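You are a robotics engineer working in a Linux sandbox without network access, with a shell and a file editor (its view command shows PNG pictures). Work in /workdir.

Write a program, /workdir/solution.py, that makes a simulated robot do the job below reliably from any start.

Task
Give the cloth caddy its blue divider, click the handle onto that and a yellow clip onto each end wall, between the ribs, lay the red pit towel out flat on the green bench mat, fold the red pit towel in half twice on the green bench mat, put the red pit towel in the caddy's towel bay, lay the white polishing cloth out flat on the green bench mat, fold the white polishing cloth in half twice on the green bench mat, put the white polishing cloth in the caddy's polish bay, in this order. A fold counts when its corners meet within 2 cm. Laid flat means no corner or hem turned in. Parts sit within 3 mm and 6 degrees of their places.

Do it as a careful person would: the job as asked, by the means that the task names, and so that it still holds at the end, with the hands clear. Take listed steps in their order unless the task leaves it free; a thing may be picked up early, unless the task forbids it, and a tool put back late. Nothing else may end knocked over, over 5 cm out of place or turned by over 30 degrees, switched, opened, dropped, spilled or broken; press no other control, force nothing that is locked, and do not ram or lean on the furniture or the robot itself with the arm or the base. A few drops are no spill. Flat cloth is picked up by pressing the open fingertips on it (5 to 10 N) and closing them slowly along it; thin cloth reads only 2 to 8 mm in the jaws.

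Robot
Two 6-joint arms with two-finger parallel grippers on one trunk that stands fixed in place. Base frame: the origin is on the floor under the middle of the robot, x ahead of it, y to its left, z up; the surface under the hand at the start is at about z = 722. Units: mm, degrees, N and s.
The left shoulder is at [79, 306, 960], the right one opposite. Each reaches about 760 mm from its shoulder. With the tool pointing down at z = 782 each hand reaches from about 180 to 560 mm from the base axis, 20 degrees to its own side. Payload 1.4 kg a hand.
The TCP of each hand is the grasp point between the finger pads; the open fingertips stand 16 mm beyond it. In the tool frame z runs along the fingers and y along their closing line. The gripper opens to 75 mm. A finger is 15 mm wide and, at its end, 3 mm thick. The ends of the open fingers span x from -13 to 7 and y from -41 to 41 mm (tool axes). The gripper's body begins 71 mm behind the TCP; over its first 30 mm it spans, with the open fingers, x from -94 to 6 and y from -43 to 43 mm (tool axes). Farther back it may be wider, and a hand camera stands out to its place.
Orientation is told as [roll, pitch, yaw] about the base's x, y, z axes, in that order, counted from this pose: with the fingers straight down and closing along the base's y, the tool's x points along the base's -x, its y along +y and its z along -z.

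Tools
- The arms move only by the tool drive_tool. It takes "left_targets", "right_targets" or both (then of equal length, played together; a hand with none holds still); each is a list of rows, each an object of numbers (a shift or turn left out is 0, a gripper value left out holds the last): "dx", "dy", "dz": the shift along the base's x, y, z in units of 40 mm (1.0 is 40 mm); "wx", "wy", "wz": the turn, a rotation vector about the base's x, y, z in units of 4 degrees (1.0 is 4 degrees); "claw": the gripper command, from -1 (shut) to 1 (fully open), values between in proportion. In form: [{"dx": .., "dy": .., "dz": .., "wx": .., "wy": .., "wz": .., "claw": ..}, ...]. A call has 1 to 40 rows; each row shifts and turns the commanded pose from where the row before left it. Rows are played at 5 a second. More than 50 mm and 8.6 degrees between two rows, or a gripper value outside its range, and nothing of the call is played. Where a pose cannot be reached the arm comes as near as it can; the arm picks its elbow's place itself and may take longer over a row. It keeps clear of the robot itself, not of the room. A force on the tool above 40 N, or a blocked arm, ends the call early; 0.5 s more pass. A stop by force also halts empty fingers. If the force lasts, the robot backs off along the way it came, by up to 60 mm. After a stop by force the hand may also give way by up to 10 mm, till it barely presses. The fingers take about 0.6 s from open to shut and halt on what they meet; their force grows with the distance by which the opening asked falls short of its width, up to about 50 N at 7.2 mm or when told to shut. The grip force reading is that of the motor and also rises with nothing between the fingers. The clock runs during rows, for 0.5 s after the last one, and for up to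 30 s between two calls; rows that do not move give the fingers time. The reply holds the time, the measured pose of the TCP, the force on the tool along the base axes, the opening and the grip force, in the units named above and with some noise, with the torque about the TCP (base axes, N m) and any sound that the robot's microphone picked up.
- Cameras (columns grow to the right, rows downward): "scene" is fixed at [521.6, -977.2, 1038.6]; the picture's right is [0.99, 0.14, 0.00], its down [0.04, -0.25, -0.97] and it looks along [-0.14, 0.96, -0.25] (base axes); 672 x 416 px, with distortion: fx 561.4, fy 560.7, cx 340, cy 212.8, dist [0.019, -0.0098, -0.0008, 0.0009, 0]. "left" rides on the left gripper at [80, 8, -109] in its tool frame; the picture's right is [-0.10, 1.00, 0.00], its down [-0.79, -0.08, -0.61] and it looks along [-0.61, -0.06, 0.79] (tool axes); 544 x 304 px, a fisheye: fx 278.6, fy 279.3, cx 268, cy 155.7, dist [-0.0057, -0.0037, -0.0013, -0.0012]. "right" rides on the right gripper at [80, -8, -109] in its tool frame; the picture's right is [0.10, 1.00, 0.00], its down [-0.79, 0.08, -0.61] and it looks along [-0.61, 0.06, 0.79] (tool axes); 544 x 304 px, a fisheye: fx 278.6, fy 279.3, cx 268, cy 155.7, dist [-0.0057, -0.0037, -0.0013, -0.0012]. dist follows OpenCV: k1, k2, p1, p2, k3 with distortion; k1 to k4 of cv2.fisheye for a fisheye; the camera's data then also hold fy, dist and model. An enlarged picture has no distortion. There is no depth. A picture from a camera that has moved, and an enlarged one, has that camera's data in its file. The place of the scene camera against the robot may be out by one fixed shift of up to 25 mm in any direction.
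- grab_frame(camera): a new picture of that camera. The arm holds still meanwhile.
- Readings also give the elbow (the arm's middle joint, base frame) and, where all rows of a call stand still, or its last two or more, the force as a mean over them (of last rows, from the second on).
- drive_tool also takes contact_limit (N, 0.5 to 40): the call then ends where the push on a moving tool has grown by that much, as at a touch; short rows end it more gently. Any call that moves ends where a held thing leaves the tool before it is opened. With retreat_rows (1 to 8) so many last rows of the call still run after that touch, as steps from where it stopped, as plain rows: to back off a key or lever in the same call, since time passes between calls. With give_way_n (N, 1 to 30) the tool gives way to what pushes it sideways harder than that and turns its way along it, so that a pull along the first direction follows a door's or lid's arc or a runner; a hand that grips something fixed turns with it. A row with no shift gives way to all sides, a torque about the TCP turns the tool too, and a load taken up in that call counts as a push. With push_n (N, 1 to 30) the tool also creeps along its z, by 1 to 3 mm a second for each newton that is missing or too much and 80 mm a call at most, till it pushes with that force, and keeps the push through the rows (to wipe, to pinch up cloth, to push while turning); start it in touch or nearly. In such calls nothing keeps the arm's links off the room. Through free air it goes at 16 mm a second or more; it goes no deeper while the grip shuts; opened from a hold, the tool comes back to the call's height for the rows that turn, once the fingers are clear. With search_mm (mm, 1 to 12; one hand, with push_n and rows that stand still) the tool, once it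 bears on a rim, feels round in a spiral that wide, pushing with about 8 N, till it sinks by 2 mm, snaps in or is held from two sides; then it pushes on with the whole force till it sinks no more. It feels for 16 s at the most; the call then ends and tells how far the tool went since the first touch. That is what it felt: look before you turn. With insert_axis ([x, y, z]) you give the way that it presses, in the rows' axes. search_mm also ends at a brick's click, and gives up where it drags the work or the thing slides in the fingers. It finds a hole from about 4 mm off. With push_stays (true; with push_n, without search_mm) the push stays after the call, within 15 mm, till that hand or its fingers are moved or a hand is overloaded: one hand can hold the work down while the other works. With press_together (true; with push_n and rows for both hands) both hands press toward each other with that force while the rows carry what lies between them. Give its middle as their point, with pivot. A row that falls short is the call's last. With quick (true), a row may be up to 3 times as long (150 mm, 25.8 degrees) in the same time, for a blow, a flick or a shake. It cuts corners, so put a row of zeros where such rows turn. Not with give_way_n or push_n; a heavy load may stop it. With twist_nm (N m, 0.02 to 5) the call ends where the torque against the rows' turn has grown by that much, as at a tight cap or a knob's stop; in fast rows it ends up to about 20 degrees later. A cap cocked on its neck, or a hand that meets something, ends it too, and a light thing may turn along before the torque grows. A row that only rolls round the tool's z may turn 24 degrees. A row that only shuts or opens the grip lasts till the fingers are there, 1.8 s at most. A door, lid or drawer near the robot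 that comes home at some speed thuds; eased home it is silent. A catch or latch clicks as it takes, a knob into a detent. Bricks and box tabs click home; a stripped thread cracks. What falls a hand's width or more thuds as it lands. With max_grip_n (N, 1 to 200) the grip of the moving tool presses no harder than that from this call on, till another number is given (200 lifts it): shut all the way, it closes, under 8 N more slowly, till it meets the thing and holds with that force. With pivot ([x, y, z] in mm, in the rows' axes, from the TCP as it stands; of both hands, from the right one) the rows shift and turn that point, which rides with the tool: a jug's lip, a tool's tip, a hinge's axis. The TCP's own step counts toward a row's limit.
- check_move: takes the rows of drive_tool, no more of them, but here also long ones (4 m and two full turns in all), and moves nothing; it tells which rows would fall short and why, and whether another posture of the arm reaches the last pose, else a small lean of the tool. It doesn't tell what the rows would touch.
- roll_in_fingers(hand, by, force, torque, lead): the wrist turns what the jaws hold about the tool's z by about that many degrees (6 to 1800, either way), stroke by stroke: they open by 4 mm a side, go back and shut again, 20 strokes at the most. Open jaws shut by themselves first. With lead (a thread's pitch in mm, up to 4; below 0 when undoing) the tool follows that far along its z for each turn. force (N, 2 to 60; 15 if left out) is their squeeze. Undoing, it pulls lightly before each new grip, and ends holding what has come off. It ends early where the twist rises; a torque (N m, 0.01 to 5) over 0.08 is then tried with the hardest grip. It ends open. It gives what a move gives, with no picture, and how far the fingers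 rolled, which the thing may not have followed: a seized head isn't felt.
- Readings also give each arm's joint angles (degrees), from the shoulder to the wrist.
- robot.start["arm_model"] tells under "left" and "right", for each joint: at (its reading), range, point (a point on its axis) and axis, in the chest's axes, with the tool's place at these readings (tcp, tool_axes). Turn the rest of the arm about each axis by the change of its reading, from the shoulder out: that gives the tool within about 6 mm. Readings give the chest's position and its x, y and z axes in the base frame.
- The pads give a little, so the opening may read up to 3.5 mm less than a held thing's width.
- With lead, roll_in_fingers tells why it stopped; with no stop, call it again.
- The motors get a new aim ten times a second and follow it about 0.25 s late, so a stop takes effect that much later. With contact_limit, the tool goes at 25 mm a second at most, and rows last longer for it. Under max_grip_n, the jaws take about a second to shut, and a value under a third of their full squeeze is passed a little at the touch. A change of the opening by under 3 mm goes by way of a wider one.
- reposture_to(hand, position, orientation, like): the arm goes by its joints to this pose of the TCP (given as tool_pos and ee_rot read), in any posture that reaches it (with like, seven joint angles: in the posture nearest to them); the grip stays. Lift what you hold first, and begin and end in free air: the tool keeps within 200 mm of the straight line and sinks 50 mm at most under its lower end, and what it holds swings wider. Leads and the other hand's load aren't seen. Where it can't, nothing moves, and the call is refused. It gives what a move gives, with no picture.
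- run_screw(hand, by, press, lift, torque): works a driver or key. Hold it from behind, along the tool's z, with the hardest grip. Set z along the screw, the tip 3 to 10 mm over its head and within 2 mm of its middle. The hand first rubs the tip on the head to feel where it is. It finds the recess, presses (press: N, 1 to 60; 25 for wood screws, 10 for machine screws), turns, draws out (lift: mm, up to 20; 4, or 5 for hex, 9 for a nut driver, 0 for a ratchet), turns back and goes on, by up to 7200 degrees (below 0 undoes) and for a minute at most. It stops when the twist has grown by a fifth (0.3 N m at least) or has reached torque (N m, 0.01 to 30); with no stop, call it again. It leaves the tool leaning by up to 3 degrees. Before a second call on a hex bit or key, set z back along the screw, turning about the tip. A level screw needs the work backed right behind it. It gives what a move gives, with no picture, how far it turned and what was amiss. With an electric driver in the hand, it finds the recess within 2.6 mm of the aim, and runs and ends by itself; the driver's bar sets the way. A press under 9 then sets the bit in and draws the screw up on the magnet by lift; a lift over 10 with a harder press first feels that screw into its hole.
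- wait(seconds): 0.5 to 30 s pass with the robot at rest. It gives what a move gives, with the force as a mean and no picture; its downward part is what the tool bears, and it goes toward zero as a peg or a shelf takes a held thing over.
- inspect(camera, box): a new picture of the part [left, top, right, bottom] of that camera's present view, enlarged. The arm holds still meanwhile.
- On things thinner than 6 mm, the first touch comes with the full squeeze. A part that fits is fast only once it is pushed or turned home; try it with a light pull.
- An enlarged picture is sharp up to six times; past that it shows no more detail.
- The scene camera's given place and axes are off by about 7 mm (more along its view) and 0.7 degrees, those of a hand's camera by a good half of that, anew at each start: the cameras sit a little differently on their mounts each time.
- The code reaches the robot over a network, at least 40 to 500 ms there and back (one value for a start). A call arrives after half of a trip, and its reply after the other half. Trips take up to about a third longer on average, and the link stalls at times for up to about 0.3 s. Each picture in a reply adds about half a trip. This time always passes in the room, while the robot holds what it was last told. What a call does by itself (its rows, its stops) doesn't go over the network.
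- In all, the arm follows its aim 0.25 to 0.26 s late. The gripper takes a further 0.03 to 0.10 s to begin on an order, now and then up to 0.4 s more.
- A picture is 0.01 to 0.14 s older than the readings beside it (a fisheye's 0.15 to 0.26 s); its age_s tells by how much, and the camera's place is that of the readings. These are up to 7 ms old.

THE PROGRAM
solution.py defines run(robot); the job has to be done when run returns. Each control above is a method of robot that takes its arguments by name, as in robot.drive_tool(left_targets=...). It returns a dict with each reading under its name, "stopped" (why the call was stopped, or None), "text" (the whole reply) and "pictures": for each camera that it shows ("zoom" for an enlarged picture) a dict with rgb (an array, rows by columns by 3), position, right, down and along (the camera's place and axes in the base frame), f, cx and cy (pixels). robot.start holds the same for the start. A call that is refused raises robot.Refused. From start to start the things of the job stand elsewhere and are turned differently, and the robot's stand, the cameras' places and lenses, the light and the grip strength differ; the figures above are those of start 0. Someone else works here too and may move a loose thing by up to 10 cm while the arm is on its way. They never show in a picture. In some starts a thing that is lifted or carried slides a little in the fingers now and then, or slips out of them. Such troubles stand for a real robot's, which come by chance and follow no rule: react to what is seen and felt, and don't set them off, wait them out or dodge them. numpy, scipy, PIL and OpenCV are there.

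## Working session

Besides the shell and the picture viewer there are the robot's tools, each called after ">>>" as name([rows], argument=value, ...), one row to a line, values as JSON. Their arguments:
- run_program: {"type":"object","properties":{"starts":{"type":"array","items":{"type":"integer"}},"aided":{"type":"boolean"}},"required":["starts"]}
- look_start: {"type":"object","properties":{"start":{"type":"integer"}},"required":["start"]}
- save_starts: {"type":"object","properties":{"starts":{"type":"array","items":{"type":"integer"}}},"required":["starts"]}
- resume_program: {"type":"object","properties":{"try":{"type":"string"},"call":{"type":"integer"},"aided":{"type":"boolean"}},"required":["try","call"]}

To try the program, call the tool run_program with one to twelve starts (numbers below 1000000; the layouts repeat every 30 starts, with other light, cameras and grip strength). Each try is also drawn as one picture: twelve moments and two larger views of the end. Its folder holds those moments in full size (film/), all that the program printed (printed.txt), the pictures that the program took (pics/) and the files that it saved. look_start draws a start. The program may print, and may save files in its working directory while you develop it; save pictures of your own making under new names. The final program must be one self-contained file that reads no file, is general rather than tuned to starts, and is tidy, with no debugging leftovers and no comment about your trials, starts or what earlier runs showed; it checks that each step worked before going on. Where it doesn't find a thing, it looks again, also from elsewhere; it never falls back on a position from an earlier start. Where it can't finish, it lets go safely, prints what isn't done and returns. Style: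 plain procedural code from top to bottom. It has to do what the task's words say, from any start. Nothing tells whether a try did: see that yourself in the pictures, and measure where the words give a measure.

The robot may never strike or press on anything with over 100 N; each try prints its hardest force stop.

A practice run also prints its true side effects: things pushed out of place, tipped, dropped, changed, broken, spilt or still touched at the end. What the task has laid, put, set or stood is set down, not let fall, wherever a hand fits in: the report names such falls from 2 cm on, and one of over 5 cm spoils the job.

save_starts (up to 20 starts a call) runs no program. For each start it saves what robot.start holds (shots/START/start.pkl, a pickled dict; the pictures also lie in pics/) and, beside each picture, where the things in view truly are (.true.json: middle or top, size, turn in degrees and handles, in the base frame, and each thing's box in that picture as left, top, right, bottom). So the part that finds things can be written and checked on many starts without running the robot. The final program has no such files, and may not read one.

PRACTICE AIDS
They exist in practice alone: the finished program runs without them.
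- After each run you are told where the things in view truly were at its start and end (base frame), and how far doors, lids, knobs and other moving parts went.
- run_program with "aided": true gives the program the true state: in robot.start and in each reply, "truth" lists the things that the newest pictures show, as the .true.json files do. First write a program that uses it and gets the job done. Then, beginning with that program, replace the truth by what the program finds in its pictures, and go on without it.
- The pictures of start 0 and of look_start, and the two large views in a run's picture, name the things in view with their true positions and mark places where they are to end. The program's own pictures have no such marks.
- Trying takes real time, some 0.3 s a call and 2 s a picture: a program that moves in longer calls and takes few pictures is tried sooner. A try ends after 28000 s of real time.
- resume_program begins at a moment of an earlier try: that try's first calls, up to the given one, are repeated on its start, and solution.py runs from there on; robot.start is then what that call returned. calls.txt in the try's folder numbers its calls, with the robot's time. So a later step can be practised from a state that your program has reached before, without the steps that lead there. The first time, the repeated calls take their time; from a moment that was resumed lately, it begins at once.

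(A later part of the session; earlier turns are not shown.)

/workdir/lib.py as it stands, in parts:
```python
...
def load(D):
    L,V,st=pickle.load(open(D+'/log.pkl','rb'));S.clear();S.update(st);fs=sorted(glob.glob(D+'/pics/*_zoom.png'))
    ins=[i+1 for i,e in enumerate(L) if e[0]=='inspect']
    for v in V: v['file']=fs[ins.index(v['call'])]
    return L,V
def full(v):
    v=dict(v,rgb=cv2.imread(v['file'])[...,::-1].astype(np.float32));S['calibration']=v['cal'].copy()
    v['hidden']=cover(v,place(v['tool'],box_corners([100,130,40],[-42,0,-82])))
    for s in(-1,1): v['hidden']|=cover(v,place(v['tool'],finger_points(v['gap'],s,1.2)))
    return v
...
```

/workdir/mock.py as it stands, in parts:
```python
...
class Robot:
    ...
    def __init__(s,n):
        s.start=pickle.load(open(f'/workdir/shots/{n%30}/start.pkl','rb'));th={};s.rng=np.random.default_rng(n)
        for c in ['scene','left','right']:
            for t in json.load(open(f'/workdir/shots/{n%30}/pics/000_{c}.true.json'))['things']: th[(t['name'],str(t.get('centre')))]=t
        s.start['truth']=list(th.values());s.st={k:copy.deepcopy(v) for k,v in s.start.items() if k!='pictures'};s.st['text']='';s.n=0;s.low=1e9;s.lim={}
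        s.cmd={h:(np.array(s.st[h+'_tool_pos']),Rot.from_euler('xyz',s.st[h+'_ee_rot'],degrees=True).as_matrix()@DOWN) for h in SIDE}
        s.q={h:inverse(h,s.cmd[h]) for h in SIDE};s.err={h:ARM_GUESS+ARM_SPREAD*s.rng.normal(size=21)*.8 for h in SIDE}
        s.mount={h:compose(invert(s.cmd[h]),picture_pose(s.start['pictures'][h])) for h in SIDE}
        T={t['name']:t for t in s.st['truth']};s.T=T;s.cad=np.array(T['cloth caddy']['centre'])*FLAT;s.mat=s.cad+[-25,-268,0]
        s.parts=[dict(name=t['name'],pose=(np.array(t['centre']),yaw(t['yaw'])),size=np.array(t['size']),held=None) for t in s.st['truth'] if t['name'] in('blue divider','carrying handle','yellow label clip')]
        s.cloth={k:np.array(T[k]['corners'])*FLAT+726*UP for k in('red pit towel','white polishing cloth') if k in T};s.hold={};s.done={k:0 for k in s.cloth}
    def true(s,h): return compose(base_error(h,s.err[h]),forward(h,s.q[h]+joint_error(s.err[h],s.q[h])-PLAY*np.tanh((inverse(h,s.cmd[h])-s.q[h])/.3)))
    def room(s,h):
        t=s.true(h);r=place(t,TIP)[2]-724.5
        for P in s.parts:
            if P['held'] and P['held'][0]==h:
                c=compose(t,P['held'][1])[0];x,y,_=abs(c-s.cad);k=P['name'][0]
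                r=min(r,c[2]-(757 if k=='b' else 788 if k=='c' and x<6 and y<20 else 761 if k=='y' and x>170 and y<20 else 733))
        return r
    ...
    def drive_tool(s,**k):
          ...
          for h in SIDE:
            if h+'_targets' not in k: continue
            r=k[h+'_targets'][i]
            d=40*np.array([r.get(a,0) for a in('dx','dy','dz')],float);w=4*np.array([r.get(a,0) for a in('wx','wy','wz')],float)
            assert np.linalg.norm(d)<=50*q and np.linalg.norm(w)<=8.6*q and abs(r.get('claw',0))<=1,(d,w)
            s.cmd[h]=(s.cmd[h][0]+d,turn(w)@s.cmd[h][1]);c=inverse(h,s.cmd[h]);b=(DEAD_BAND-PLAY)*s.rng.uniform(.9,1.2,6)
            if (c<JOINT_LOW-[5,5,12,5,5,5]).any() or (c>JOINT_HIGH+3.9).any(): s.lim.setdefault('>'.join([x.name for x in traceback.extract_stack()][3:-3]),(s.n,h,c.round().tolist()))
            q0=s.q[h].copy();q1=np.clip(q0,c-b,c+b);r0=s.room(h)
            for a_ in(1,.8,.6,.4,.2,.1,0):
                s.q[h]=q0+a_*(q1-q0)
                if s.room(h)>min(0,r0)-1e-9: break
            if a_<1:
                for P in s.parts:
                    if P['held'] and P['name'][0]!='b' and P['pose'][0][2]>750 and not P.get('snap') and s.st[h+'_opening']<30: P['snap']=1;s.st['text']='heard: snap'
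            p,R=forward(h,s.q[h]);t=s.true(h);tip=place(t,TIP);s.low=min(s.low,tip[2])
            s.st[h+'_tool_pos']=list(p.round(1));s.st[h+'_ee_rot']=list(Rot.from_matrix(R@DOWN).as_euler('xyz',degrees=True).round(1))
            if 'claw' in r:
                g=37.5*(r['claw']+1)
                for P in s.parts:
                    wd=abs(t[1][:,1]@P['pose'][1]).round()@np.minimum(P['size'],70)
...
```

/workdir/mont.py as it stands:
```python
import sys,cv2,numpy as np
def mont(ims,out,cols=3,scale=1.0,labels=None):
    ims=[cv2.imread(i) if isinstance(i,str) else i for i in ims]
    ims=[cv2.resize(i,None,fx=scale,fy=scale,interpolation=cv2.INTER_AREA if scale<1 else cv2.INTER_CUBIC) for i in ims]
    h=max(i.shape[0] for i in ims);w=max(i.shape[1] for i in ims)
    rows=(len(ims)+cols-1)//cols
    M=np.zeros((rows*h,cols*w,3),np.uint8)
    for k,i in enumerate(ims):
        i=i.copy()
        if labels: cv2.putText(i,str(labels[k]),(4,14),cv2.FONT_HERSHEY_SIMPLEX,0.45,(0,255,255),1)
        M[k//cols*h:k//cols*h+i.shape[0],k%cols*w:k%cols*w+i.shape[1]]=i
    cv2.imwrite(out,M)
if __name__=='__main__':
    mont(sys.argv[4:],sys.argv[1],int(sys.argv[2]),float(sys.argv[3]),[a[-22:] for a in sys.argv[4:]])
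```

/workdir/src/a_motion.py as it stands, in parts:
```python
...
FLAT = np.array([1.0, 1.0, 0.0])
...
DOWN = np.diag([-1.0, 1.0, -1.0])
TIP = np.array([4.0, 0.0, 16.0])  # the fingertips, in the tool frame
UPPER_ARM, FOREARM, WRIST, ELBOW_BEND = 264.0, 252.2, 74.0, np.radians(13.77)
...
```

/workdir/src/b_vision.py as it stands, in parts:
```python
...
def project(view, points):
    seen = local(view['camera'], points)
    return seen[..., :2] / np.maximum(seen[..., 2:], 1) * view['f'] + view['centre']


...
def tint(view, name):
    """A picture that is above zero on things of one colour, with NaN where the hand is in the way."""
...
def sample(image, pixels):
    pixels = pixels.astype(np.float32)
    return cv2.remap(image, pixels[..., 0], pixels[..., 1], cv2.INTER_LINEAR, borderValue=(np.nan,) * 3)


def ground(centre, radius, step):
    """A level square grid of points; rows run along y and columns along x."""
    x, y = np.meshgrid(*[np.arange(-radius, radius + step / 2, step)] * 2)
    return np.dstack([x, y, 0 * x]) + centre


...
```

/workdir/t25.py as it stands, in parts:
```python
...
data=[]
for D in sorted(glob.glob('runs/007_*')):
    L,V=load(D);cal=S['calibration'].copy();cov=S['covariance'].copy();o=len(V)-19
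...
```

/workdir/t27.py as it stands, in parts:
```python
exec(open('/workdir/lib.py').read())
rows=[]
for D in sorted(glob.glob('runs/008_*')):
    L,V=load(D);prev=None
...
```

```bash
cd /workdir; python3 - <<'E'
s=open('mock.py').read()
s=s.replace("""            for a_ in(1,.8,.6,.4,.2,.1,0):
                s.q[h]=q0+a_*(q1-q0)
                if s.room(h)>min(0,r0)-1e-9: break
""","""            for a_ in np.arange(1,11)/10 if r0<60 else [1]:
                s.q[h]=q0+a_*(q1-q0)
                if s.room(h)<min(0,r0)-1e-9: a_-=.1;s.q[h]=q0+a_*(q1-q0);break
""").replace("x>170","x>160")
open('mock.py','w').write(s)
E
timeout 500 python3 mock.py 1 10 17 29 8 25 && tail -32 /tmp/mock_start1/log.txt | grep -v locate | cut -c1-120; python3 - <<'E'
import json,numpy as np,pickle,glob
for n in range(0,30,3):
    th={}
    for c in ['scene','left','right']:
        for t in json.load(open(f'/workdir/shots/{n}/pics/000_{c}.true.json'))['things']: th[t['name']]=t
    print(n,[(th[k].get('lies_open'),th[k].get('top_z'),[int(c[2]) for c in th[k]['own_corners']]) for k in('red pit towel','white polishing cloth') if k in th])
E
grep -h lies_open runs/006_start5/*.txt | tail -1
```

```text
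1 calls 166 sim s 296 lowest 723 cpu 5.4 []
10 calls 191 sim s 361 lowest 724 cpu 9.4 []
17 calls 167 sim s 305 lowest 724 cpu 8.8 []
29 calls 190 sim s 357 lowest 723 cpu 8.5 []
8 calls 179 sim s 323 lowest 723 cpu 8.3 []
25 calls 170 sim s 310 lowest 724 cpu 7.9 []
132 lower 0.0 [0.4 0.6 0.1] [0.4, 0.3, -0.8]
133 lower 7 [1.0 0.3 0.4] [0.4, 0.3, -0.8]
133 pushed clip felt [1.0 0.3 0.4] true [1.5 0.3 0.4] 0.2 0
134 lower 13 [1.0 0.3 0.4] [0.4, 0.3, -0.8]
134 pushed clip felt [1.0 0.3 0.4] true [1.5 0.3 0.4] 0.2 0
135 released clip felt 0 true [ 1.3  2.7 -0.9] 0.08 0
140 fit clip 1.0 err [-0.5  0.2  0.5] -0.21 tilt 0 2.28
140 fit clip 1.0 err [-0.6  0.2  0.6] -0.16 tilt 0 2.28
141 line [ 0.1 -0.5]
142 press [-27.3  13.1 -44.8] [0.4, 0.3, -0.8]
143 pressed clip felt 0 true [ 1.3  2.7 -0.9] 0.08 0
148 fit clip 1.0 err [-0.5  0.2  0.5] -0.1 tilt 0 2.35
148 fit clip 1.0 err [-0.6  0.2  0.6] -0.05 tilt 0 2.35
149 line [ 0.2 -0.6]
150 press [-27.4  12.9 -45.1] [0.4, 0.3, -0.8]
151 pressed clip felt 0 true [ 1.3  2.7 -0.9] 0.08 0
156 fit clip 1.0 err [-0.5  0.2  0.4] -0.07 tilt 0 2.32
156 fit clip 1.0 err [-0.6  0.2  0.6] -0.02 tilt 0 2.3
157 line [ 0.1 -0.2]
158 press [-25.8  12.3 -43.9] [0.4, 0.3, -0.8]
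159 pressed clip felt 0 true [ 1.3  2.7 -0.9] 0.08 0
164 fit clip 1.0 err [-0.5  0.2  0.4] -0.09 tilt 0 2.2
164 fit clip 1.0 err [-0.6  0.2  0.6] -0.03 tilt 0 2.19
166 END sim 295.6 real 5.33 cpu 5.86
0 [(0.4, 770.0, [725, 728, 725, 726]), (0.25, 777.0, [742, 736, 723, 723])]
3 [(0.52, 772.0, [725, 730, 725, 727]), (0.27, 783.0, [723, 739, 723, 741])]
6 [(0.38, 776.0, [726, 728, 725, 726]), (0.24, 781.0, [733, 743, 724, 736])]
9 [(0.5, 776.0, [725, 730, 726, 726]), (0.25, 775.0, [742, 746, 723, 726])]
12 [(0.46, 769.0, [725, 728, 725, 727]), (0.26, 773.0, [725, 745, 723, 723])]
15 [(0.47, 769.0, [725, 728, 725, 727]), (0.26, 777.0, [742, 736, 723, 723])]
18 [(0.48, 777.0, [725, 727, 726, 726]), (0.25, 772.0, [726, 744, 723, 723])]
21 [(0.53, 778.0, [725, 730, 727, 727]), (0.25, 772.0, [734, 739, 723, 724])]
24 [(0.51, 780.0, [725, 725, 725, 727]), (0.27, 773.0, [736, 737, 723, 726])]
27 [(0.45, 778.0, [725, 730, 725, 727]), (0.26, 776.0, [737, 738, 723, 723])]
{'name': 'red pit towel', 'centre': [398.0, -192.0, 731.0], 'corners': [[466.0, -340.0, 730.0], [555.0, -104.0, 727.0], [305.0, -49.0, 736.0], [295.0, -287.0, 738.0]], 'top_z': 752.0, 'own_corners': [[555.0, -104.0, 727.0], [466.0, -340.0, 730.0], [358.0, -294.0, 733.0], [305.0, -49.0, 736.0]], 'lies_open': 0.8}
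```

```bash
cd /workdir; cat > t29.py <<'E'
exec(open('/workdir/lib.py').read())
ims=[];names=[]
for D in sorted(glob.glob('runs/008_*'))+sorted(glob.glob('runs/007_*'))[::3]:
    L,V=load(D);n=int(D.split('start')[1]);th={}
    for c in ['scene','left','right']:
        for t in json.load(open(f'/workdir/shots/{n}/pics/000_{c}.true.json'))['things']: th[t['name']]=t
    m=np.array(th['cloth caddy']['centre'])*FLAT+[-25,-268,726]
    g=ground(m+[80,-250,0],270,1.1)[90:-90]
    best=max([v for v in V[:6] if v['hand']=='right' and 'fingertips' not in v['who']],key=lambda v:np.isfinite(sample(tint(full(v),'red'),project(v,g))).sum())
    v=full(best);im=np.nan_to_num(sample(v['rgb'],project(v,g)))[...,::-1].astype(np.uint8).copy()
    for k in('red pit towel','white polishing cloth'):
        for i,c in enumerate(th[k]['own_corners']):
            u=((np.array(c)-g[0,0])/1.1)[:2].astype(int).tolist();cv2.circle(im,u,3,(255,0,0),-1);cv2.putText(im,str(i),u,0,.5,(255,0,0))
    ims.append(im);names.append(D[5:])
mont(ims,'v/a.png',4,1,names)
E
python3 t29.py
```

```text
(no output)
```

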